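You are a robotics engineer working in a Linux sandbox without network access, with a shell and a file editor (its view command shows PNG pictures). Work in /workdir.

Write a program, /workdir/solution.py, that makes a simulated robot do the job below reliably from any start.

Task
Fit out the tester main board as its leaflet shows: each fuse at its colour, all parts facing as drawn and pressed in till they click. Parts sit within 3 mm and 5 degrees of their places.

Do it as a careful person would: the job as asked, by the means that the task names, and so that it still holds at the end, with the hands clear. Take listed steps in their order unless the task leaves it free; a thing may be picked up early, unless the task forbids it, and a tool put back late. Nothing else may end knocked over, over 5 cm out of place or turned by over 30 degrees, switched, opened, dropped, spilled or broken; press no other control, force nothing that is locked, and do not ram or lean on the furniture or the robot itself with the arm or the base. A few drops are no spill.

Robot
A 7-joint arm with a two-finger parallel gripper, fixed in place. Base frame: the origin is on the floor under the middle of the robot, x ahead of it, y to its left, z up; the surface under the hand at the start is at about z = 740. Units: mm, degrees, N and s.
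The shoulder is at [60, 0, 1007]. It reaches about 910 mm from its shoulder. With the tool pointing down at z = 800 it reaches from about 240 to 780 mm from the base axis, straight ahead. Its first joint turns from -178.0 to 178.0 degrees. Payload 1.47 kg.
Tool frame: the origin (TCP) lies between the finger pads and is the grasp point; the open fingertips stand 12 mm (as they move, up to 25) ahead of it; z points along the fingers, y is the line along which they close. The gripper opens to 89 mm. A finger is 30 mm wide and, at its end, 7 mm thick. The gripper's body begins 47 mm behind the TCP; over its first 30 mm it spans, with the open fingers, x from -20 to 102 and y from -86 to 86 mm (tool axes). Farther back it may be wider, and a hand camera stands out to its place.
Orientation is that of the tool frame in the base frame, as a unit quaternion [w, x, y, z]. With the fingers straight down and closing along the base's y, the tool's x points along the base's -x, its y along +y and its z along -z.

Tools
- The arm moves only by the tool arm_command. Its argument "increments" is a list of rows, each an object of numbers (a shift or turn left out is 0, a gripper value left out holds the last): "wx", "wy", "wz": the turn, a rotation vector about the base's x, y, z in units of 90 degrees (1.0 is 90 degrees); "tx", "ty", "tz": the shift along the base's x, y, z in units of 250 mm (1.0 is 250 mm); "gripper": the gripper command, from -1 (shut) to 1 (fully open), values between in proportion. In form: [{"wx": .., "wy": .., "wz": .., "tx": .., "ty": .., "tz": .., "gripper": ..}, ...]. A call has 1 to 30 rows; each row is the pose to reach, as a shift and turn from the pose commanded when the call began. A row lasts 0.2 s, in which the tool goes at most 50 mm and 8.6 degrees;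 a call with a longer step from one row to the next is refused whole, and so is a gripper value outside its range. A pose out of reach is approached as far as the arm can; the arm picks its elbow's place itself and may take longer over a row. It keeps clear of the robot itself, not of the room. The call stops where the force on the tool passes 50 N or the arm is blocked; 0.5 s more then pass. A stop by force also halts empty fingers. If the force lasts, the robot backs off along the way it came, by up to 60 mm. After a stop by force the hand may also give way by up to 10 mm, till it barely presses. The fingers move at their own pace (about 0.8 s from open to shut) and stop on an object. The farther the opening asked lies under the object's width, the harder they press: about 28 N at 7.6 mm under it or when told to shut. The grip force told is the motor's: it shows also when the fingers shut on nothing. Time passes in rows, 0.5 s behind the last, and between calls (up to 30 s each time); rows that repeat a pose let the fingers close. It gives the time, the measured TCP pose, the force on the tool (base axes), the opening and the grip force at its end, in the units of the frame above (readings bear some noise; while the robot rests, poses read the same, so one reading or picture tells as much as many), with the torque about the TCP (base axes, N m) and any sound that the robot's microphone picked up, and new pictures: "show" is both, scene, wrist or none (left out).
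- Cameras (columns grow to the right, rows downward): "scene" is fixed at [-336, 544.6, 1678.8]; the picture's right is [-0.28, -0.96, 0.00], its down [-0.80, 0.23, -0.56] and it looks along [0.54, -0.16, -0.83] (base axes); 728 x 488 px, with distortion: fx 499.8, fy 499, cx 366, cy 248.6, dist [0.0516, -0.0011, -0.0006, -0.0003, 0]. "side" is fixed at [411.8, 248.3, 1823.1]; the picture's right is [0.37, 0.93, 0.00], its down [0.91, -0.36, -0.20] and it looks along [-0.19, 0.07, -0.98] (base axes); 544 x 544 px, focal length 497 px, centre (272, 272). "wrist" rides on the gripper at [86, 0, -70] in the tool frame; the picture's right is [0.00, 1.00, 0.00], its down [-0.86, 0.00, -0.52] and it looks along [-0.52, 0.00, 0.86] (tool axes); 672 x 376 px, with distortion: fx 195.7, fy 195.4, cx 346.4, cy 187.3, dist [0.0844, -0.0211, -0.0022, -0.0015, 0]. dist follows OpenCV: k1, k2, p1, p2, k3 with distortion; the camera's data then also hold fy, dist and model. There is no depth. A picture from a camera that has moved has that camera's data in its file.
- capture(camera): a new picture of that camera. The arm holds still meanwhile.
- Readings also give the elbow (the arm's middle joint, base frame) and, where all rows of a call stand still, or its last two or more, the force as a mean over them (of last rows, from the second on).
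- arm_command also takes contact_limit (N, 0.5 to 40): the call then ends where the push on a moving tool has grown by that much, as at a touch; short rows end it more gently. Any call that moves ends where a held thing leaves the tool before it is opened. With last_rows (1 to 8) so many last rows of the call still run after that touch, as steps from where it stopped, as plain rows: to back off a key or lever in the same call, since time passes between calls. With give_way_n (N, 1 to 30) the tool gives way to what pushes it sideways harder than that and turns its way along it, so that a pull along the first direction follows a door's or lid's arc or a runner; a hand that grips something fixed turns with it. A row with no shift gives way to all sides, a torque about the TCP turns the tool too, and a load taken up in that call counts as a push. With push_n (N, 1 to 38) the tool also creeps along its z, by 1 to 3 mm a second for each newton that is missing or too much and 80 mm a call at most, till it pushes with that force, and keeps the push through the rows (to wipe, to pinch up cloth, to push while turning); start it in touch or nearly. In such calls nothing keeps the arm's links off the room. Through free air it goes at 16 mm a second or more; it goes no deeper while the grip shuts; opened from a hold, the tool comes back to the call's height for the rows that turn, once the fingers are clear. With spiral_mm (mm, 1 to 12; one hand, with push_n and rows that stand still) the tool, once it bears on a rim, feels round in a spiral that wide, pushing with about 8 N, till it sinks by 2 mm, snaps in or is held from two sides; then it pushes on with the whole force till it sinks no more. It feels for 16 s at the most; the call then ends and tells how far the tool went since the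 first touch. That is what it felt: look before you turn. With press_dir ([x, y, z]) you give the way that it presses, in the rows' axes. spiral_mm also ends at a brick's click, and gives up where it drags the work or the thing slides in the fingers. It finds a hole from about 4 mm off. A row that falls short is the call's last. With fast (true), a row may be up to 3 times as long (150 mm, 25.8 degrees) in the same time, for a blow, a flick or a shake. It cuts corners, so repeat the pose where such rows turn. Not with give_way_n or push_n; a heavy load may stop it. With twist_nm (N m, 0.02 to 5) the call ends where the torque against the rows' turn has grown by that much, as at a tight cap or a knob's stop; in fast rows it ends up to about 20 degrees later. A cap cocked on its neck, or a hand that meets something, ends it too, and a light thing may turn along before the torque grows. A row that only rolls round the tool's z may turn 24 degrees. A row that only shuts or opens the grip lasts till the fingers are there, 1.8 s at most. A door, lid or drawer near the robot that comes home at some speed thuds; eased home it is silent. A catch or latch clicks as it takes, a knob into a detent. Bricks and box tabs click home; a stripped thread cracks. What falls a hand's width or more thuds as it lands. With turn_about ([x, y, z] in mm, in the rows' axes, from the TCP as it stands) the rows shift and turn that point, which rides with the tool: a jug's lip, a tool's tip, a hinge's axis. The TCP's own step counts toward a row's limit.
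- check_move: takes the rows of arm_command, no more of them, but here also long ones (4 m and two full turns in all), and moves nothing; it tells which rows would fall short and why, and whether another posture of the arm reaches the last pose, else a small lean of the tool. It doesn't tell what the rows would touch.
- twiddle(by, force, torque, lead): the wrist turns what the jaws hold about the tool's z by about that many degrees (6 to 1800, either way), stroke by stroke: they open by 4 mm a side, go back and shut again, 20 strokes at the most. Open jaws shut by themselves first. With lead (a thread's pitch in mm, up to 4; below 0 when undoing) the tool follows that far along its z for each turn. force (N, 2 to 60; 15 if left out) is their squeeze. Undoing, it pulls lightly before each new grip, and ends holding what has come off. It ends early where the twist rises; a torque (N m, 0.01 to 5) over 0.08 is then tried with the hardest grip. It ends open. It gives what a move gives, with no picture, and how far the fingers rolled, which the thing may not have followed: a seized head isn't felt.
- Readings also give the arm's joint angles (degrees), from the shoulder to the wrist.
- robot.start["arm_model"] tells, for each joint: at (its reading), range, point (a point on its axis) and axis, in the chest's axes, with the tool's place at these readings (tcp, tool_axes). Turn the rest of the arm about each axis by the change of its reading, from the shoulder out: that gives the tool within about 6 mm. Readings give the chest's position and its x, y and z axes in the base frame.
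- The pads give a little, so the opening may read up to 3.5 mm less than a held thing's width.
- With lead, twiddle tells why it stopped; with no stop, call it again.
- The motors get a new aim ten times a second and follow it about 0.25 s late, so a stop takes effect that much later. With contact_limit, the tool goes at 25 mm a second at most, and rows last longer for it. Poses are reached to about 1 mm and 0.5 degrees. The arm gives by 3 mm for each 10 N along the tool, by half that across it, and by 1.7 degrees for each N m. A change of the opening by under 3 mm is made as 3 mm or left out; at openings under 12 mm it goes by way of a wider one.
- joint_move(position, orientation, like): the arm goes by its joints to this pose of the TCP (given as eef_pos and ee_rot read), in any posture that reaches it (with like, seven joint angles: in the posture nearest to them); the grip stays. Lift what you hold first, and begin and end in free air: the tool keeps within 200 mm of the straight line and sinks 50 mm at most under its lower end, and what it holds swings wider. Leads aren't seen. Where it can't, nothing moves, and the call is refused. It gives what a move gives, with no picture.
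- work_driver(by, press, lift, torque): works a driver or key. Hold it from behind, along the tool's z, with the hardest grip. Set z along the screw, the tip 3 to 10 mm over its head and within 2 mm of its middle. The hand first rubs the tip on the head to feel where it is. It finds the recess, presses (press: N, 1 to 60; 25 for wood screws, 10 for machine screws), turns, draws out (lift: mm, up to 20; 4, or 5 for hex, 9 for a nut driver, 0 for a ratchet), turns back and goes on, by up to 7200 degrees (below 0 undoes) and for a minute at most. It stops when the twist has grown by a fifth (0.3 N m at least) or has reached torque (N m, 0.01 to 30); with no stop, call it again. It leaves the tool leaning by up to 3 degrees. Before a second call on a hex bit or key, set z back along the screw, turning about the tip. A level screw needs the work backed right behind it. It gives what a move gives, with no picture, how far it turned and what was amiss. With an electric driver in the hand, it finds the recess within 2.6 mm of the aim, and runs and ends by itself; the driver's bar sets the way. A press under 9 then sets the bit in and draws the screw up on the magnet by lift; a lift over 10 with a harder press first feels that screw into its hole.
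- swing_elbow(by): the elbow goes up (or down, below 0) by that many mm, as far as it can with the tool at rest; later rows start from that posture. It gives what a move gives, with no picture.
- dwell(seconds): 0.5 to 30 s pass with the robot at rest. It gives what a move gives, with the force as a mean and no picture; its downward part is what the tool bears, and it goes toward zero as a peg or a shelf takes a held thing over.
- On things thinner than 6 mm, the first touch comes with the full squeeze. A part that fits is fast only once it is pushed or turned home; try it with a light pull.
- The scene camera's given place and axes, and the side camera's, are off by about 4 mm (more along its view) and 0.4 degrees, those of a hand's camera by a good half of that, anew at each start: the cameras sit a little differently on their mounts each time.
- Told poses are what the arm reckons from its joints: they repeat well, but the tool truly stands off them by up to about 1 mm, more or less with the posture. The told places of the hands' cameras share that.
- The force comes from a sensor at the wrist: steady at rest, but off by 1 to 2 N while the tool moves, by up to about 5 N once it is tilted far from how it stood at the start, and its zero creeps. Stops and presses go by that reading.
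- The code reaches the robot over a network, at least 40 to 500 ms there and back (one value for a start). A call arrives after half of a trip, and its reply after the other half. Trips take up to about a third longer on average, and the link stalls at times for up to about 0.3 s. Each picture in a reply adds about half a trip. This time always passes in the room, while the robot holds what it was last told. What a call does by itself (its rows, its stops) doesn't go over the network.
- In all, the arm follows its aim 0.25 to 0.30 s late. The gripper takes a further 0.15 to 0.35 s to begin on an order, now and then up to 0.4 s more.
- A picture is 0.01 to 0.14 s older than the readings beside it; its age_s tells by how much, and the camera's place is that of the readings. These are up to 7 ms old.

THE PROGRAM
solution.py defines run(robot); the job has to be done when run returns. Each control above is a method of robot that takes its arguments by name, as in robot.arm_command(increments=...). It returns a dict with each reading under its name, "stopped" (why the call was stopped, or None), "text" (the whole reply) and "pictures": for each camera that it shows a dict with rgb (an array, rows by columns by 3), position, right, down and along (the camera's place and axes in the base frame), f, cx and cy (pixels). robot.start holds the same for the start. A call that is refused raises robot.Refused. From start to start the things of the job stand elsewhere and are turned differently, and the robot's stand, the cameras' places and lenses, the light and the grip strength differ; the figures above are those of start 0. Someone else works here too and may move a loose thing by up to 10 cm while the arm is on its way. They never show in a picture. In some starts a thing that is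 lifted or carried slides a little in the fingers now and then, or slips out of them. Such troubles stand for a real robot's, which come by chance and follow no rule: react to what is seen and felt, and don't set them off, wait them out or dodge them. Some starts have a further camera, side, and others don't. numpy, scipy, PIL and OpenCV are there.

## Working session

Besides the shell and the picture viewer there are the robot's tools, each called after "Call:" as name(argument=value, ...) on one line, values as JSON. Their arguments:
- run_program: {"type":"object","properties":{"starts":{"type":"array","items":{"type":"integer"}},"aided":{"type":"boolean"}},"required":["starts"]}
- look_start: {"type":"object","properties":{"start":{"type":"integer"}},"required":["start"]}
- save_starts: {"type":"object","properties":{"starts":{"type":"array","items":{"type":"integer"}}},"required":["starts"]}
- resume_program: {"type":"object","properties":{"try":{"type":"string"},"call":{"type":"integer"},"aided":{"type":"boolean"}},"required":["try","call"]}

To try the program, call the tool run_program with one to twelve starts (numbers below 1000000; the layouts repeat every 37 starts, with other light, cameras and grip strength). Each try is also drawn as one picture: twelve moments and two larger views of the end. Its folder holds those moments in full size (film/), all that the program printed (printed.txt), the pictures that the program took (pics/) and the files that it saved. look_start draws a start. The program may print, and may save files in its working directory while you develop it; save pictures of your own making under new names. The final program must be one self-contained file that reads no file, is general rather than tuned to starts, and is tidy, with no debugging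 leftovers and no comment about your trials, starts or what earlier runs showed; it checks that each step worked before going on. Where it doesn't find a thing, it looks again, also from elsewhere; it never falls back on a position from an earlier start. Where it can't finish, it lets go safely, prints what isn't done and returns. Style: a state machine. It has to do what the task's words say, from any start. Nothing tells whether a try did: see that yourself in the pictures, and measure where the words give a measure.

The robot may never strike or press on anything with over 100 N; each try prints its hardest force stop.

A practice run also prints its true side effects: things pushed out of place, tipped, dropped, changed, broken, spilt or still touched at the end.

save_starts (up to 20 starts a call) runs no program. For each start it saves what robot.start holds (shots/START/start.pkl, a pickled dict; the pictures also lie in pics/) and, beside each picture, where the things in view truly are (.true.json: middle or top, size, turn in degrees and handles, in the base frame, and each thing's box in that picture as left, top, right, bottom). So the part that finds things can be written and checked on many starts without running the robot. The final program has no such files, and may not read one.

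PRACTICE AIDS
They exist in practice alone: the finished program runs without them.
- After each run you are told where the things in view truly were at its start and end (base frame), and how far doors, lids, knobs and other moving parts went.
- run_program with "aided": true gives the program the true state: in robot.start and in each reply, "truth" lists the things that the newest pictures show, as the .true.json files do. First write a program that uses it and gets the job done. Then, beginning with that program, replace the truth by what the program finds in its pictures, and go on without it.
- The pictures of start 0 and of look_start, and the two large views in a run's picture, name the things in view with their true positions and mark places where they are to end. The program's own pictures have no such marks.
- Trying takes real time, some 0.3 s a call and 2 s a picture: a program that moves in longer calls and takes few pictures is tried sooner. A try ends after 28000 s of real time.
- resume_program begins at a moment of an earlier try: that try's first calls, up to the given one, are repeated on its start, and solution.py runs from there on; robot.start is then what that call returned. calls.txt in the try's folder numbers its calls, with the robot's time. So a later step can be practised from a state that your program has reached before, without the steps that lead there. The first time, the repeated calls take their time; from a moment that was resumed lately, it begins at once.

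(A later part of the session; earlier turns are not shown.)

```bash
cd /workdir; wc -l src/*.py; cat src/40_arm.py
```

```text
    78 src/10_math.py
    42 src/15_paint.py
    26 src/16_paint.py
    94 src/20_shape.py
   111 src/22_models.py
    49 src/24_relief.py
   229 src/30_view.py
   117 src/32_bench.py
   298 src/34_parts.py
   296 src/40_arm.py
   317 src/50_plan.py
   426 src/60_job.py
  2083 total

# ---------------------------------------------------------------- the arm

class Kinematics:
    """Forward and inverse kinematics for many postures at once, in any one frame."""
    MAST = (-100, 168, 0)
    LOWEST = (-180, -55, -180, -180, -180, -15, -180)

    def __init__(self, start, base):
        model = start["arm_model"]
        chest = base @ pose(np.array(start["chest axes"]).T, start["chest position"])
        self.zero, self.limits = np.array(model["at"]), np.array(model["range"])
        self.points = apply(chest, np.array(model["point"]))
        self.axes = unit(np.array(model["axis"]) @ chest[:3, :3].T)
        self.tool = chest @ pose(np.array(model["tool_axes"]).T, model["tcp"])
        self.chest, self.shoulder, self.mast = chest, self.points[0], apply(chest, np.array([self.MAST]))[0]
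        self.limits[:, 0] = np.maximum(self.limits[:, 0], self.LOWEST)

    def forward(self, q):
        """Tool poses, and a point on each joint's axis and its direction."""
        R = turn((q - self.zero)[..., None] * self.axes)
        links = pose(R, self.points - (R @ self.points[:, :, None])[..., 0])
        for i in range(1, 7):
            links[:, i] = links[:, i - 1] @ links[:, i]
        points = apply(links, self.points[:, None])[:, :, 0]
        return links[:, 6] @ self.tool, points, (links[..., :3, :3] @ self.axes[:, :, None])[..., 0]

    def strain(self, q):
        """How awkward postures are, and the slope of that."""
        weight = np.array([0, 0, 1 / 60, 0, 1 / 110, 0, 1 / 250]) ** 2
        over = (q - np.clip(q, self.limits[:, 0] + 25, self.limits[:, 1] - 25)) / 15
        return (weight * q * q + over ** 2).sum(1), 2 * weight * q + over / 7.5

    def clear(self, joints, relief):
        """Whether the links, given by the points on the joints' axes, are clear of the stand's mast and the bench."""
        share = np.linspace(0, 1, 8)[:, None]
        links = np.concatenate([(1 - share) * joints[:, [a]] + share * joints[:, [b]] for a, b in ((1, 3), (3, 5), (5, 6))], 1)
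        ball = 55 * unit(grid((-1, 0, 1), (-1, 0, 1), (-1, -0.01)))
        return ((norm((links - self.mast)[..., :2], axis=2) > 85).all(1)
                & (relief.gap(pose(p=links[:, [13, 14, 15, 23]]), ball, Relief.WIDE) > 5).all(1))

    def solve(self, goal, q, steps=30, relax=True):
        """Postures that reach the goals, starting from q, and whether each does."""
        for left in range(steps, -1, -1):
            tool, points, axes = self.forward(q)
            spin = rotvec(goal[..., :3, :3] @ tool[:, :3, :3].swapaxes(1, 2))
            error = np.c_[(goal[..., :3, 3] - tool[:, :3, 3]) / 300, np.radians(spin)]
            if left == 0:
                return q, norm(error, axis=1) < 2e-3
            Jt = np.concatenate([np.cross(axes, tool[:, None, :3, 3] - points) / 300, axes], 2)
            J = Jt.swapaxes(1, 2)
            ease = np.clip(-150 * self.strain(q)[1], -10, 10) * (relax and left > 6)
            ease = np.radians(ease)[..., None]
            step = ease + Jt @ np.linalg.solve(J @ Jt + 1e-3 * np.eye(6), error[..., None] - J @ ease)
            step = np.degrees(step[..., 0])
            step /= np.maximum(1, abs(step).max(1, keepdims=True) / 25)
            q = np.clip(q + step, self.limits[:, 0] + 5, self.limits[:, 1] - 5)

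    def postures(self, goals):
        """Several postures for each goal, and their strain; infinite where one fails or can't lift the tool clear."""
        seeds = np.array([[swing, 0, -swing, 90, twist, 60, roll] for roll in (-110, 0, 110)
                          for swing, twist in ((0, 0), (-25, 50), (25, -50))], float)
        wrist = (goals[:, :3, 3] - 200 * goals[:, :3, 2] - self.shoulder) @ self.chest[:3, :3]
        q = np.tile(seeds, (len(goals), 1, 1))
        q[..., 0] += np.degrees(np.arctan2(wrist[:, 1], wrist[:, 0]))[:, None]
        goals = np.repeat(goals, len(seeds), 0)
        q, ok = self.solve(goals, q.reshape(-1, 7))
        ok &= self.solve(lifted(backed(goals), np.maximum(78 - goals[:, 2, 3], -15)), q, 8, False)[1]
        strain = np.where(ok, self.strain(q)[0], np.inf)
        return q.reshape(-1, len(seeds), 7), strain.reshape(-1, len(seeds))


@lru_cache(None)
def finger_points(width, opening):
    """Points on the space that the fingers' ends sweep as they shut from an opening to a width."""
    tip, inner, outer = finger_tip(width), width / 2 + 0.8, opening / 2
    pieces = (((-15.5, 15.5), (inner, outer + 7), (tip - 30, tip)),
              ((-10, 10), (outer + 7, outer + 15), (tip - 30, tip - 9)))
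    shape = Shape(*[box("black", x, side * np.array(y), z) for x, y, z in pieces for side in (-1, 1)])
    return np.concatenate([shape.wire(5)[0], shape.corners.reshape(-1, 3)])


@lru_cache(None)
def body_points(opening):
    """Points on the rest of the hand."""
    links = finger_shape(opening)
    points = np.concatenate([PALM.skin(22)[0], PALM.wire(22)[0], PALM.corners.reshape(-1, 3),
                             links.corners.reshape(-1, 3), links.wire(20)[0]])
    points = points[points[:, 2] < -12]
    return points[np.unique(np.round(points / 9), axis=0, return_index=True)[1]]


def way_out(tools):
    """The steepest way up that open fingers can take without brushing what stands between them."""
    return unit(Z - tools[..., 2, 1, None] * tools[..., :3, 1])


def backed(tools, distance=25):
    return pose(p=distance * way_out(tools)) @ tools


def rocked(tools, angle):
    """Poses tilted sideways about the outer edge of one fingertip, with a fuse's length between the fingers."""
    edge = np.array([0, np.sign(angle) * (29 / 2 + 7), finger_tip(29)])
    return tools @ pose(about(X, angle), edge) @ pose(p=-edge)


class Trouble(Exception):
    """A step did not go as planned."""


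class Arm:
    """The robot, commanded in the bench frame."""
    CRUISE = 48

    def __init__(self, robot):
        self.robot, self.reply = robot, robot.start
        self.mount, self.gain, self.bias, self.load = np.eye(4), None, np.zeros(3), np.zeros((0, 3))
        self.refused, self.clicks = np.zeros((0, 7)), 0
        self.use_bench(np.eye(4))

    def use_bench(self, bench):
        self.bench, self.model = bench, Kinematics(self.robot.start, inv(bench))
        column = Shape(box("white", span(0, 170), span(0, 170), (-300, 70)))
        self.column = column, pose(self.model.chest[:3, :3], self.model.shoulder)

    def relief(self, bodies):
        """All that the arm has to keep clear of, given the bodies on the bench."""
        return Relief(bodies + [(SURROUNDINGS, np.eye(4)), self.column])

    @property
    def tool(self):
        rotation = Rotation.from_quat(np.roll(self.reply["ee_rot"], -1))
        return inv(self.bench) @ pose(rotation.as_matrix(), self.reply["eef_pos"] + self.bias)

    @property
    def joints(self):
        return np.array(self.reply["joint angles"])

    @property
    def width(self):
        return self.reply["grip_width"]

    @property
    def force(self):
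        return self.bench[:3, :3].T @ self.reply.get("mean force", self.reply["contact_force"])

    @property
    def outline(self):
        """Points on the hand and on what it holds."""
        opening = round(self.width)
        return np.concatenate([finger_points(opening, opening), body_points(opening), self.load])

    def look(self, fingers_hidden=True):
        """A new view from the hand's camera, whose place also corrects the told place of the tool."""
        view = View.of(self.robot.capture(camera="wrist")["pictures"]["wrist"], inv(self.bench))
        self.bias = self.bias + self.bench[:3, :3] @ (view.camera @ inv(LENS) - self.tool)[:3, 3]
        view.camera = view.camera @ self.mount
        view.hide_hand(self.width if fingers_hidden else None, inv(LENS @ self.mount))
        if self.gain is not None:
            balance(view, self.gain)
        return view

    def command(self, rows, **options):
        self.reply = self.robot.arm_command(increments=rows, **options)
        heard = [line for line in self.reply["text"].splitlines() if line.startswith("heard")]
        self.clicks += any("snap" in line or "click" in line for line in heard)
        return self.reply["stopped"]

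    def grip(self, opening):
        self.command([{"gripper": float(np.clip(opening / 44.4 - 1, -1, 1))}])

    def line(self, goal, step=35, **options):
        """Moves straight; gives the reason if the robot stopped on the way."""
        shift = self.bench[:3, :3] @ (goal - self.tool)[:3, 3]
        spin = self.bench[:3, :3] @ rotvec(goal[:3, :3] @ self.tool[:3, :3].T)
        count = int(min(max(norm(shift) / step, norm(spin) / 8), 29)) + 1
        rows = np.outer(np.arange(1, count + 1) / count, np.r_[shift / 250, spin / 90]).tolist()
        return self.command([dict(zip(("tx", "ty", "tz", "wx", "wy", "wz"), row)) for row in rows], **options)

    def ease_to(self, goal, force, way=None):
        """Comes down on a pose, along the fingers' way out unless told another, till it touches with a force.

        Gives the distance that is left.
        """
        entry = backed(goal) if way is None else pose(p=12 * way) @ goal
        if entry[2, 3] > self.tool[2, 3] - 3 or not self.line(entry, contact_limit=force + 2):
            self.line(goal, 6, contact_limit=force)
        return norm((goal - self.tool)[:3, 3])

    def nudge(self, shift):
        """Shifts the place that the motors aim at, and rests there to feel the force."""
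        return self.command([dict(zip(("tx", "ty", "tz"), (self.bench[:3, :3] @ shift / 250).tolist()))] * 3)

    def push_down(self, floor, force, zero):
        """Pushes down till it clicks, gets below a height or takes a force, then eases off.

        The arm yields askew under load, which would jam the pins; so each step also gives way sideways.
        """
        clicks, aim, felt = self.clicks, self.tool[:3, 3], self.force - zero
        for _ in range(25):
            if self.clicks > clicks or self.tool[2, 3] < floor or felt[2] > force:
                break
            step = np.r_[np.clip(felt[:2] / 4, -1.5, 1.5), -2.2]
            if self.nudge(step):
                return
            aim, felt = aim + step, self.force - zero
        if felt[2] > 4:
            self.nudge(self.tool[:3, 3] - aim)

    def feel_in(self):
        """Feels round for the slots under what is held, till it sinks into them."""
        self.command([{"tz": 0.0}] * 4, push_n=9, spiral_mm=2.5, press_dir=[0, 0, -1])

    def at(self, goal, tolerance=2.5):
        return norm((goal - self.tool)[:3, 3]) < tolerance and angle_between(goal, self.tool) < tolerance

    def over(self, T, relief, outline=None):
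        """The lowest pose straight over T that is well clear of everything."""
        outline = self.outline if outline is None else outline
        lowest = apply(T, outline)[:, 2].min()
        return lifted(T, max(0, self.CRUISE - lowest, 12 - relief.gap(T, outline, Relief.WIDE)))

    def rise(self, relief):
        goal = self.over(self.tool, relief)
        if not self.at(goal, 4):
            return self.line(goal, 20)

    def postures(self, goals, relief):
        """Several postures for each goal, and their strain (infinite where one fails or collides)."""
        q, strain = self.model.postures(goals)
        clear = self.model.clear(self.model.forward(q.reshape(-1, 7))[1], relief).reshape(strain.shape)
        clear &= (abs(q[:, :, None] - self.refused).max(3) > 15).all(2)
        return q, np.where(clear, strain, np.inf)

    def routes(self, goal, posture):
        """Lists of postures to pass through on the way to a goal, the most direct first."""
        yield posture[None]
        for rise, shares in itertools.product((0, 25, 55, 90, 140, 200), ([0.5], [0, 1], [0.33, 0.67], [0, 0.5, 1])):
            shares = np.array(shares)[:, None]
            q = self.joints + shares * (posture - self.joints)
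            places = self.tool[:3, 3] + shares * (goal - self.tool)[:3, 3] + rise * Z
            q, reached = self.model.solve(pose(self.model.forward(q)[0][:, :3, :3], places), q, 10, False)
            if reached.all():
                yield np.concatenate([q, posture[None]])

    def safe(self, route, relief, over_table):
        """Whether a route stays in free air and, if asked, keeps the tool over the table."""
        stops = np.concatenate([self.joints[None], route])
        q = np.concatenate([np.linspace(a, b, int(abs(b - a).max() / 2.5) + 3)[1:] for a, b in zip(stops, stops[1:])])
        tools, joints, _ = self.model.forward(q)
        places, ends = tools[:, :2, 3], tools[[0, -1], :2, 3]
        low, high = np.minimum(ends.min(0) - 12, (-370, -140)), np.maximum(ends.max(0) + 12, (360, 170))
        if over_table and ((places < low) | (places > high)).any():
            return False
        lowest = apply(tools, self.outline)[..., 2].min()
        return (lowest > self.CRUISE - 14 and relief.gap(tools, self.outline, Relief.WIDE).min() > 4
                and self.model.clear(joints[len(joints) // 8:], relief).all())

    def travel(self, goal, posture, relief):
        """Goes through free air to a pose, in the posture nearest to a given one; tells whether there was a way."""
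        if self.rise(relief):
            raise Trouble("stopped while lifting")
        (nearest,), (reached,) = self.model.solve(goal, posture[None], 12, False)
        routes = (route for over_table in (True, False)[len(self.load) == 0:] for route in self.routes(goal, nearest)
                  if self.safe(route, relief, over_table))
        for route in itertools.islice(routes, 3 * int(reached)):
            if all(map(self.swing_to, [*self.model.forward(route)[0][:-1], goal], route)):
                return True
        self.refused = np.vstack([self.refused[-15:], posture])
        return False

    def swing_to(self, goal, posture):
        """Moves by the joints, unless the robot refuses."""
        goal = self.bench @ goal
        try:
            self.reply = self.robot.joint_move(
                position=(goal[:3, 3] - self.bias).tolist(), like=posture.tolist(),
                orientation=np.roll(Rotation.from_matrix(goal[:3, :3]).as_quat(), 1).tolist())
        except self.robot.Refused:
            return False
        if self.reply["stopped"]:
            raise Trouble("stopped on the way")
        return True

    def aim(self, tools, relief, costs=0):
        """Goes to the handiest of some poses, or as low over it as is safe; tells whether it could."""
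        tools = np.array([self.over(T, relief) for T in tools])
        q, strain = self.postures(tools, relief)
        cost = np.where(strain < 4, strain, np.inf) + (abs(q - self.joints).max(2) / 110) ** 2 + np.reshape(costs, (-1, 1))
        for _ in range(3):
            best = np.unravel_index(cost.argmin(), cost.shape)
            if cost[best] < np.inf and self.travel(tools[best[0]], q[best], relief):
                return True
            cost[abs(q - q[best]).max(2) < 25] = np.inf
        return False
```

```bash
cd /workdir; sed -n 1,480p src/60_job.py
```

```text
# ---------------------------------------------------------------- the job

BOARD_HEIGHT = 754
TABLE_VIEWS = [((side * x, y, 205), 20 * (-1) ** (x // 120), 25)
               for side, y in ((1, -120), (-1, 30)) for x in range(-360, 361, 120)]
BOARD_VIEWS = [((-60, 0, 165), 90, 0), ((-60, -130, 200), 0, 45), ((60, -130, 200), 0, 45),
               ((60, 0, 165), -90, 0), ((0, 40, 170), 0, 0)]


def viewpoint(eye, yaw, lean):
    """The tool's pose that has the camera at `eye`; at yaw 0 that is on the leaflet's side of the hand."""
    R = about(Z, yaw) @ about(X, lean) @ about(Z, -90) @ DOWNWARD
    return pose(R, eye - R @ LENS[:3, 3])


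def close_viewpoints(point):
    """Poses of the tool from which the camera sees a point from near by."""
    tools = np.array([viewpoint(point, yaw, lean) for yaw in range(0, 360, 30) for lean in (-10, 15, 40)])
    rays = 140 * unit(np.array([(side, -0.15, 1) for side in (-0.45, 0.45)])) @ LENS[:3, :3].T
    return np.concatenate([tools @ pose(p=-ray) for ray in rays])


def on_board(part):
    return abs(part.middle[0]) < 150 and -92 < part.middle[1] < 120


def beside(part, others):
    return any(other is not part and norm(other.middle - part.middle) < 75 for other in others)


class Job:
    """The state machine: each state is a method that gives the next state."""
    MOST_TROUBLES, MOST_SURVEYS, MOST_MOVES, MOST_ROCKS = 40, 12, 12, 120

    def __init__(self, robot):
        self.robot, self.arm, self.scene = robot, Arm(robot), Scene()
        self.steps, self.suspects = list(STEPS), []
        self.plan, self.way_back, self.offset = None, None, np.eye(4)
        self.troubles = self.setbacks = self.surveys = self.tries = self.checks = self.rocks = 0
        self.surveyed = self.holding = False

    def run(self):
        state = self.find_board
        while state:
            try:
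                state = state()
            except (Trouble, self.robot.Refused) as trouble:
                print(f"{state.__name__}: {trouble}")
                self.troubles, self.setbacks = self.troubles + 1, self.setbacks + 1
                state = self.recover if self.troubles < self.MOST_TROUBLES + 3 else None
        undone = [f"{len(seats)} {kind.name}" for kind in KINDS if (seats := self.scene.free_seats(kind))]
        print("Not fitted: " + ", ".join(undone) if undone else "All parts are fitted.")

    # ------------------------------------------------------------ looking

    def relief(self):
        return self.arm.relief(self.scene.bodies(*[self.plan.part] if self.holding else []))

    def tour(self, stations, shift=(0, 0, 0)):
        """Views from some stations, or from as near to each as the arm gets."""
        views, relief, changes = [], self.relief(), grid(range(-60, 240, 30), (0, -50, 50, -100, 100))
        self.arm.rise(relief)
        self.arm.grip(89)
        for eye, yaw, lean in stations:
            inward = unit((self.arm.model.shoulder - eye) * (1, 1, 0))
            tools = [viewpoint(np.add(eye, shift) + pull * inward, yaw + spin, lean) for pull, spin in changes]
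            if self.arm.aim(tools, relief, abs(changes) @ (1 / 25, 1 / 100 if lean == 25 else 1 / 15)):
                views.append(self.arm.look())
        return views

    def circle(self, point, count=3):
        """Close views of a point from different sides."""
        views, relief, tools = [], self.relief(), close_viewpoints(point)
        self.arm.rise(relief)
        self.arm.grip(89)
        while len(views) < count and len(tools) and self.arm.aim(tools, relief):
            views.append(self.arm.look())
            tools = tools[unit((tools @ LENS)[:, :3, 3] - point) @ unit(views[-1].eye - point) < 0.8]
        return views

    def find_board(self):
        """Finds the board roughly in the first pictures, else in more that the hand takes all round."""
        views = [View.of(picture, np.eye(4)) for picture in self.robot.start["pictures"].values()]
        start, axis = self.arm.tool, self.arm.model.shoulder * (1, 1, 0)
        for angle in (0, 30, -30, 60, -60, 90, -90):
            if angle:
                goal = pose(about(Z, angle), axis) @ pose(p=-axis) @ start
                self.arm.swing_to(goal, np.add(self.robot.start["joint angles"], angle * np.eye(7)[0]))
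                views.append(self.arm.look())
            board = spot_board(views, BOARD_HEIGHT)
            if board is not None:
                self.arm.use_bench(board)
                return self.survey
        print("The board was not found.")

    def settle_frames(self, views):
        """Fixes the colour balance, the camera's seat and the bench frame from the first views."""
        gain = GREY / np.median(np.concatenate([table_colours(view) for view in views]), 0)
        for view in views:
            balance(view, gain)
        board, mount, agreement = calibrate(views, slide_to_fit(views, BOARD, np.eye(4), 10))
        self.arm.use_bench(self.arm.bench @ board)
        if agreement < 0.6:
            raise Trouble("the board does not show clearly")
        self.arm.gain, self.arm.mount = gain, mount
        for view in views:
            view.camera = inv(board) @ view.camera @ mount

    def survey(self):
        """Looks over the whole bench, each time from other places, and lists the loose things anew."""
        self.surveys += 1
        if self.surveys > self.MOST_SURVEYS:
            return self.finish
        shift = about(Z, 137 * self.surveys) @ (35, 0, -15) * (self.surveys > 1)
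        views = self.tour(TABLE_VIEWS + BOARD_VIEWS, shift)
        if self.arm.gain is None:
            self.settle_frames(views)
        self.scene.start_over(views)
        self.surveyed, self.setbacks, self.suspects = True, 0, []
        return self.choose

    def examine(self):
        """Looks closely at a place where things may not be as they were thought to be."""
        point = self.suspects.pop()
        self.scene.revise(self.circle(point), point)
        return self.choose

    # ------------------------------------------------------------ deciding

    def next_plan(self, due):
        """The first good plan for the parts on the board and those that are due, else the best one."""
        loose = [part for part in self.scene.loose() if part.moves < self.MOST_MOVES
                 and (self.rocks < self.MOST_ROCKS or not self.scene.wedged(part))]
        seats = {part: self.scene.open_seats(part) for part in due}
        planners = [Planner(self.arm, self.scene, part, True) for part in loose if on_board(part)]
        planners += [Planner(self.arm, self.scene, part) for part in loose if seats.get(part) and not on_board(part)]
        best = None
        for planner in planners:
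            best = best_plan([best, planner.find_picks().plan(seats.get(planner.part, []))])
            if best and best.score > -1.5:
                return best
        if not best or best.score < -6:
            neighbours = [part for part in loose if part.moves < 2 and beside(part, [each.part for each in planners])]
            plans = [Planner(self.arm, self.scene, part, True).find_picks().shifting(8) for part in neighbours]
            plans += [way(planner) for planner in planners for way in (Planner.fetching, Planner.dragging)]
            best = best_plan([best] + plans)
        return best

    def choose(self):
        """Picks the next thing to do, going by the leaflet's steps."""
        if self.troubles >= self.MOST_TROUBLES:
            return self.finish
        if self.suspects:
            return self.examine
        lost = any(self.scene.missing(kind) > 0 for step in self.steps for kind in step)
        if lost and not self.surveyed or self.setbacks >= 3:
            return self.survey
        while self.steps and not any(map(self.scene.free_seats, self.steps[0])):
            self.steps.pop(0)
        if not self.steps:
            return self.check
        for part in self.scene.loose():
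            seat = self.scene.seat_under(part)
            if seat is not None and not part.pressed:
                self.plan = Plan(part, np.zeros((), GRASP), seat, seat, (None, None))
                return self.press
        self.plan = self.next_plan([part for part in self.scene.loose() if part.kind in self.steps[0]])
        if not self.plan:
            self.tries += 1
            if self.tries < 3:
                return self.survey
            self.steps, self.tries = self.steps[1:], 0
        elif self.plan.part.doubtful:
            self.suspects.append(self.plan.part.middle)
            self.plan.part.examined = True
        else:
            return self.approach
        return self.choose

    # ------------------------------------------------------------ handling a part

    def approach(self):
        """Goes over the part and makes sure that it still lies there."""
        arm, part, grasp, relief = self.arm, self.plan.part, self.plan.grasp, self.relief()
        part.failed_grasps.append(part.pose @ grasp["pose"])
        arm.rise(relief)
        arm.grip(grasp["opening"])
        if not arm.travel(arm.over(backed(part.pose @ grasp["pose"]), relief), self.plan.pick_posture, relief):
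            self.setbacks += 0.5
            return self.choose
        before = part.pose
        if not self.scene.confirm(part, arm.look()):
            self.suspects.append(part.middle)
            part.failed_grasps.pop()
            self.setbacks += 0.5
            return self.choose
        if norm((part.pose - before)[:3, 3]) > 2.5 or angle_between(part.pose, before) > 6:
            part.failed_grasps.pop()
            return self.choose
        return getattr(self, self.plan.manner)

    def loosen(self):
        """Rocks a wedged fuse on each fingertip in turn; that holds the foam down and walks the fuse out."""
        arm, part, grasp = self.arm, self.plan.part, self.plan.grasp
        tool = lifted(part.pose @ grasp["pose"], -2.5)
        self.suspects.append(part.middle)
        self.rocks += 1
        if arm.ease_to(lifted(tool, -1.5), 4) > 4.5:
            raise Trouble(f"the fingers met something on their way to the {part.kind.name}")
        for side in (1, -1) * 3:
            arm.grip(0)
            if abs(arm.width - grasp["width"] - 1) > 3:
                raise Trouble(f"the fingers missed the {part.kind.name}")
            self.rocks += 1
            for share in (1 / 3, 2 / 3, 1):
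                if arm.line(lifted(rocked(tool, side * share * Planner.ROCK), -3.5), 5):
                    break
            fingers_forced = arm.width > grasp["width"] + 0.9
            arm.grip(grasp["opening"])
            if not fingers_forced:
                break
            arm.line(lifted(tool, 1.5), 5)
            arm.line(lifted(tool, -1.5), 5)
        arm.line(backed(arm.tool), 8)
        part.failed_grasps.clear()
        return self.choose

    def drag(self):
        """Slides a part along under the tips of the shut fingers."""
        arm, plan, part = self.arm, self.plan, self.plan.part
        self.suspects.append(part.middle)
        part.moves += 1
        if not 1 < arm.ease_to(lifted(part.pose @ plan.grasp["pose"], -5), 3, Z) < 8:
            raise Trouble(f"the fingertips missed the {part.kind.name}")
        held = inv(part.pose) @ arm.tool
        arm.nudge(-1.5 * Z)
        arm.line(plan.goal @ held, 6, contact_limit=9)
        self.scene.put(part, arm.tool @ inv(held))
        self.suspects[-1], self.tries = part.middle, 0
        arm.line(lifted(arm.tool, 30), 8)
        return self.choose

    def pick(self):
        arm, part, grasp = self.arm, self.plan.part, self.plan.grasp
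        tool = part.pose @ grasp["pose"]
        if arm.ease_to(tool, 4) > 2.5:
            raise Trouble(f"the fingers met something on their way to the {part.kind.name}")
        arm.grip(0)
        if arm.width < 4:
            raise Trouble(f"the fingers missed the {part.kind.name}")
        grasp["pose"] = inv(part.pose) @ arm.tool
        self.way_back = Plan(part, grasp, part.pose, None, (arm.joints, arm.joints))
        self.holding, self.surveyed, self.tries, part.moves = True, False, 0, part.moves + 1
        arm.load = apply(inv(grasp["pose"]), part.shape.skin(4.5)[0])
        return self.lift

    def lift(self):
        """Lifts the gripped part; where it catches under something, tries again a little to the side."""
        arm, grasp, planner = self.arm, self.plan.grasp, Planner(self.arm, self.scene, self.plan.part)
        start, height = arm.tool, 1.5
        for shift in [planner.slide_out(), *planner.sidesteps()]:
            if shift.any():
                arm.line(pose(p=(*shift, height)) @ start, 4, contact_limit=6)
            if not arm.line(backed(arm.tool), 6, contact_limit=7):
                break
            height = max(height, (arm.tool - start)[2, 3] - 2.5)
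        else:
            raise Trouble(f"the {planner.part.kind.name} did not come up")
        if abs(arm.width - grasp["width"] + 0.3) > 2:
            grasp["width"] = np.nan
            self.plan = planner.holding(self.plan).shifting() or self.way_back
        return self.carry

    def carry(self):
        plan, relief = self.plan, self.relief()
        if self.arm.travel(self.arm.over(backed(plan.goal @ plan.grasp["pose"]), relief), plan.place_posture, relief):
            return self.set_down if np.isnan(plan.grasp["width"]) or plan is self.way_back else self.align
        if plan is self.way_back:
            raise Trouble(f"there is no way to carry the {plan.part.kind.name}")
        return self.rethink

    def rethink(self):
        """Plans anew for the part in the hand; failing that, it goes back to where it lay."""
        plan, self.tries = self.plan, self.tries + 1
        planner = Planner(self.arm, self.scene, plan.part, True).holding(plan)
        self.plan = self.tries < 4 and planner.plan([] if plan.seat is None else [plan.seat]) or self.way_back
        return self.carry

    def align(self):
        """Sees how the part sits in the fingers and, over a seat, just where the board is."""
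        arm, plan, part = self.arm, self.plan, self.plan.part
        view, tool = arm.look(fingers_hidden=False), arm.tool
        bodies = self.scene.bodies(part) + [(finger_shape(round(arm.width)), tool)]
        expected = tool @ inv(plan.grasp["pose"])
        fit = fit_in_hand(part.kind, view, bodies, expected, tool)
        if fit.quality < 0.6 * part.kind.believable:
            if plan.seat is not None:
                raise Trouble(f"the {part.kind.name} does not show in the fingers")
            self.suspects.append(plan.goal[:3, 3])
            return self.set_down
        grasp = inv(fit.pose) @ tool
        slid = norm((grasp - plan.grasp["pose"])[:3, 3]) > 3 or angle_between(grasp, plan.grasp["pose"]) > 7
        plan.grasp["pose"], arm.load = grasp, apply(inv(grasp), part.shape.skin(4.5)[0])
        if slid:
            return self.rethink
        if plan.seat is None:
            return self.set_down
        patch = view.patch(plan.seat[:3, 3], 100, 1.2).against(bodies + [(part.shape, fit.pose)])
        self.offset = align_edges(BOARD, [patch], np.eye(4), FREE[:2], (2, 2))[0]
        return self.insert

    def insert(self):
        """Lowers the pins into their slots, feeling for them if need be, and pushes till the part clicks."""
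        arm, plan, part = self.arm, self.plan, self.plan.part
        home = self.offset @ plan.goal @ plan.grasp["pose"]
        pins, floor = -part.shape.bounds[0, 2], home[2, 3]
        entered = floor + min(pins / 2 + 2, 7)
        if arm.ease_to(lifted(home, pins + 3), 4, Z) > 4:
            raise Trouble(f"something is in the way of the {part.kind.name}")
        arm.nudge((lifted(home, pins + 1.5) - arm.tool)[:3, 3])
        clicks, zero = arm.clicks, arm.force
        arm.push_down(entered, 8, zero)
        if arm.clicks == clicks and arm.tool[2, 3] > entered:
            arm.feel_in()
        if arm.clicks == clicks and arm.tool[2, 3] < floor + pins - 1.5:
            arm.push_down(floor - 3, 30, zero)
        if arm.clicks > clicks or arm.tool[2, 3] < entered:
            self.release()
            if arm.clicks == clicks:
                return self.press
            part.seat, self.setbacks = plan.seat, 0
            return self.choose
        self.tries += 1
        if self.tries > 2:
            if part.fit.lead < 250:
                part.pose, self.way_back.goal = part.pose @ HALF_TURN, self.way_back.goal @ HALF_TURN
                self.way_back.grasp["pose"] = HALF_TURN @ self.way_back.grasp["pose"]
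            raise Trouble(f"the {part.kind.name} does not go in")
        if arm.line(lifted(arm.tool, 30), 12):
            raise Trouble(f"the {part.kind.name} did not come up")
        return self.align

    def press(self):
        """Presses a part that stands in its seat home with the shut fingers."""
        arm, part, seat, relief = self.arm, self.plan.part, self.plan.seat, self.relief()
        part.pressed = True
        arm.rise(relief)
        arm.grip(0)
        top = seat[:3, 3] + (part.shape.bounds[1, 2] + finger_tip(0)) * Z
        if arm.aim(pose(about(Z, np.arange(0, 360, 90)) @ DOWNWARD, top), relief, (0, 1, 0, 1)):
            goal = pose(arm.tool[:3, :3], top)
            arm.ease_to(lifted(goal, 8), 4)
            arm.nudge(np.zeros(3))
            clicks = arm.clicks
            arm.push_down(top[2] - 3, 32, arm.force)
            if arm.clicks > clicks or abs(arm.tool[2, 3] - top[2]) < 1.6:
                part.seat, part.pose = seat, seat
            arm.line(lifted(arm.tool, 30), 12)
        if part.seat is None:
            self.suspects.append(part.middle)
        return self.choose

    def set_down(self):
        plan = self.plan
        left = self.arm.ease_to(lifted(plan.goal @ plan.grasp["pose"], -4), 3)
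        if left > 12 and plan is not self.way_back:
            raise Trouble(f"something is in the way of the {plan.part.kind.name}")
        self.release()
        if np.isnan(plan.grasp["width"]) or plan is self.way_back:
            self.suspects.append(plan.part.middle)
        return self.choose

    def release(self):
        """Lets go of the part at the plan's goal and draws the hand away."""
        arm, plan = self.arm, self.plan
        arm.grip(max(plan.grasp["span"], arm.width) + Planner.RELEASE)
        self.holding, self.tries, arm.load = False, 0, arm.load[:0]
        self.scene.put(plan.part, plan.goal)
        if arm.line(backed(arm.tool), 8) or arm.rise(self.relief()):
            raise Trouble("stopped while drawing the hand away")

    def recover(self):
        """Takes a held part back to where it lay; otherwise draws the hand away, to look at the place."""
        arm, place = self.arm, self.arm.tool[:3, 3] * (1, 1, 0)
        if self.holding and arm.width > 4:
            self.suspects.append(self.plan.goal[:3, 3])
            if self.plan is not self.way_back:
                self.plan = self.way_back
                return self.carry
            arm.ease_to(lifted(arm.tool, TABLE - arm.tool[2, 3]), 3)
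        if self.holding:
            self.scene.drop(self.plan.part)
        self.holding, arm.load = False, arm.load[:0]
        if arm.width > 4:
            arm.grip(arm.width + 6)
        arm.line(backed(arm.tool), 8)
        if not self.surveys or self.arm.gain is None:
            return self.survey
        self.suspects.append(place)
        return self.choose

    # ------------------------------------------------------------ ending

    def check(self):
        """Looks the board over; parts that do not show in their seats count as loose again."""
        self.checks += 1
        views = self.tour(BOARD_VIEWS)
        wrong = [part for part in self.scene.parts if part.seat is not None and not self.scene.in_seat(part, views)]
        for part in wrong:
            print(f"A {part.kind.name} does not sit right.")
            part.seat, part.pressed = None, False
            self.suspects.append(part.middle)
        self.steps = list(STEPS)
        return self.choose if wrong and self.checks < 3 else self.finish

    def finish(self):
        """Takes the open hand well clear of the board."""
        self.arm.rise(self.relief())
        self.arm.grip(89)
        self.arm.line(lifted(self.arm.tool, max(0, 150 - self.arm.tool[2, 3])))


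def run(robot):
    Job(robot).run()
```

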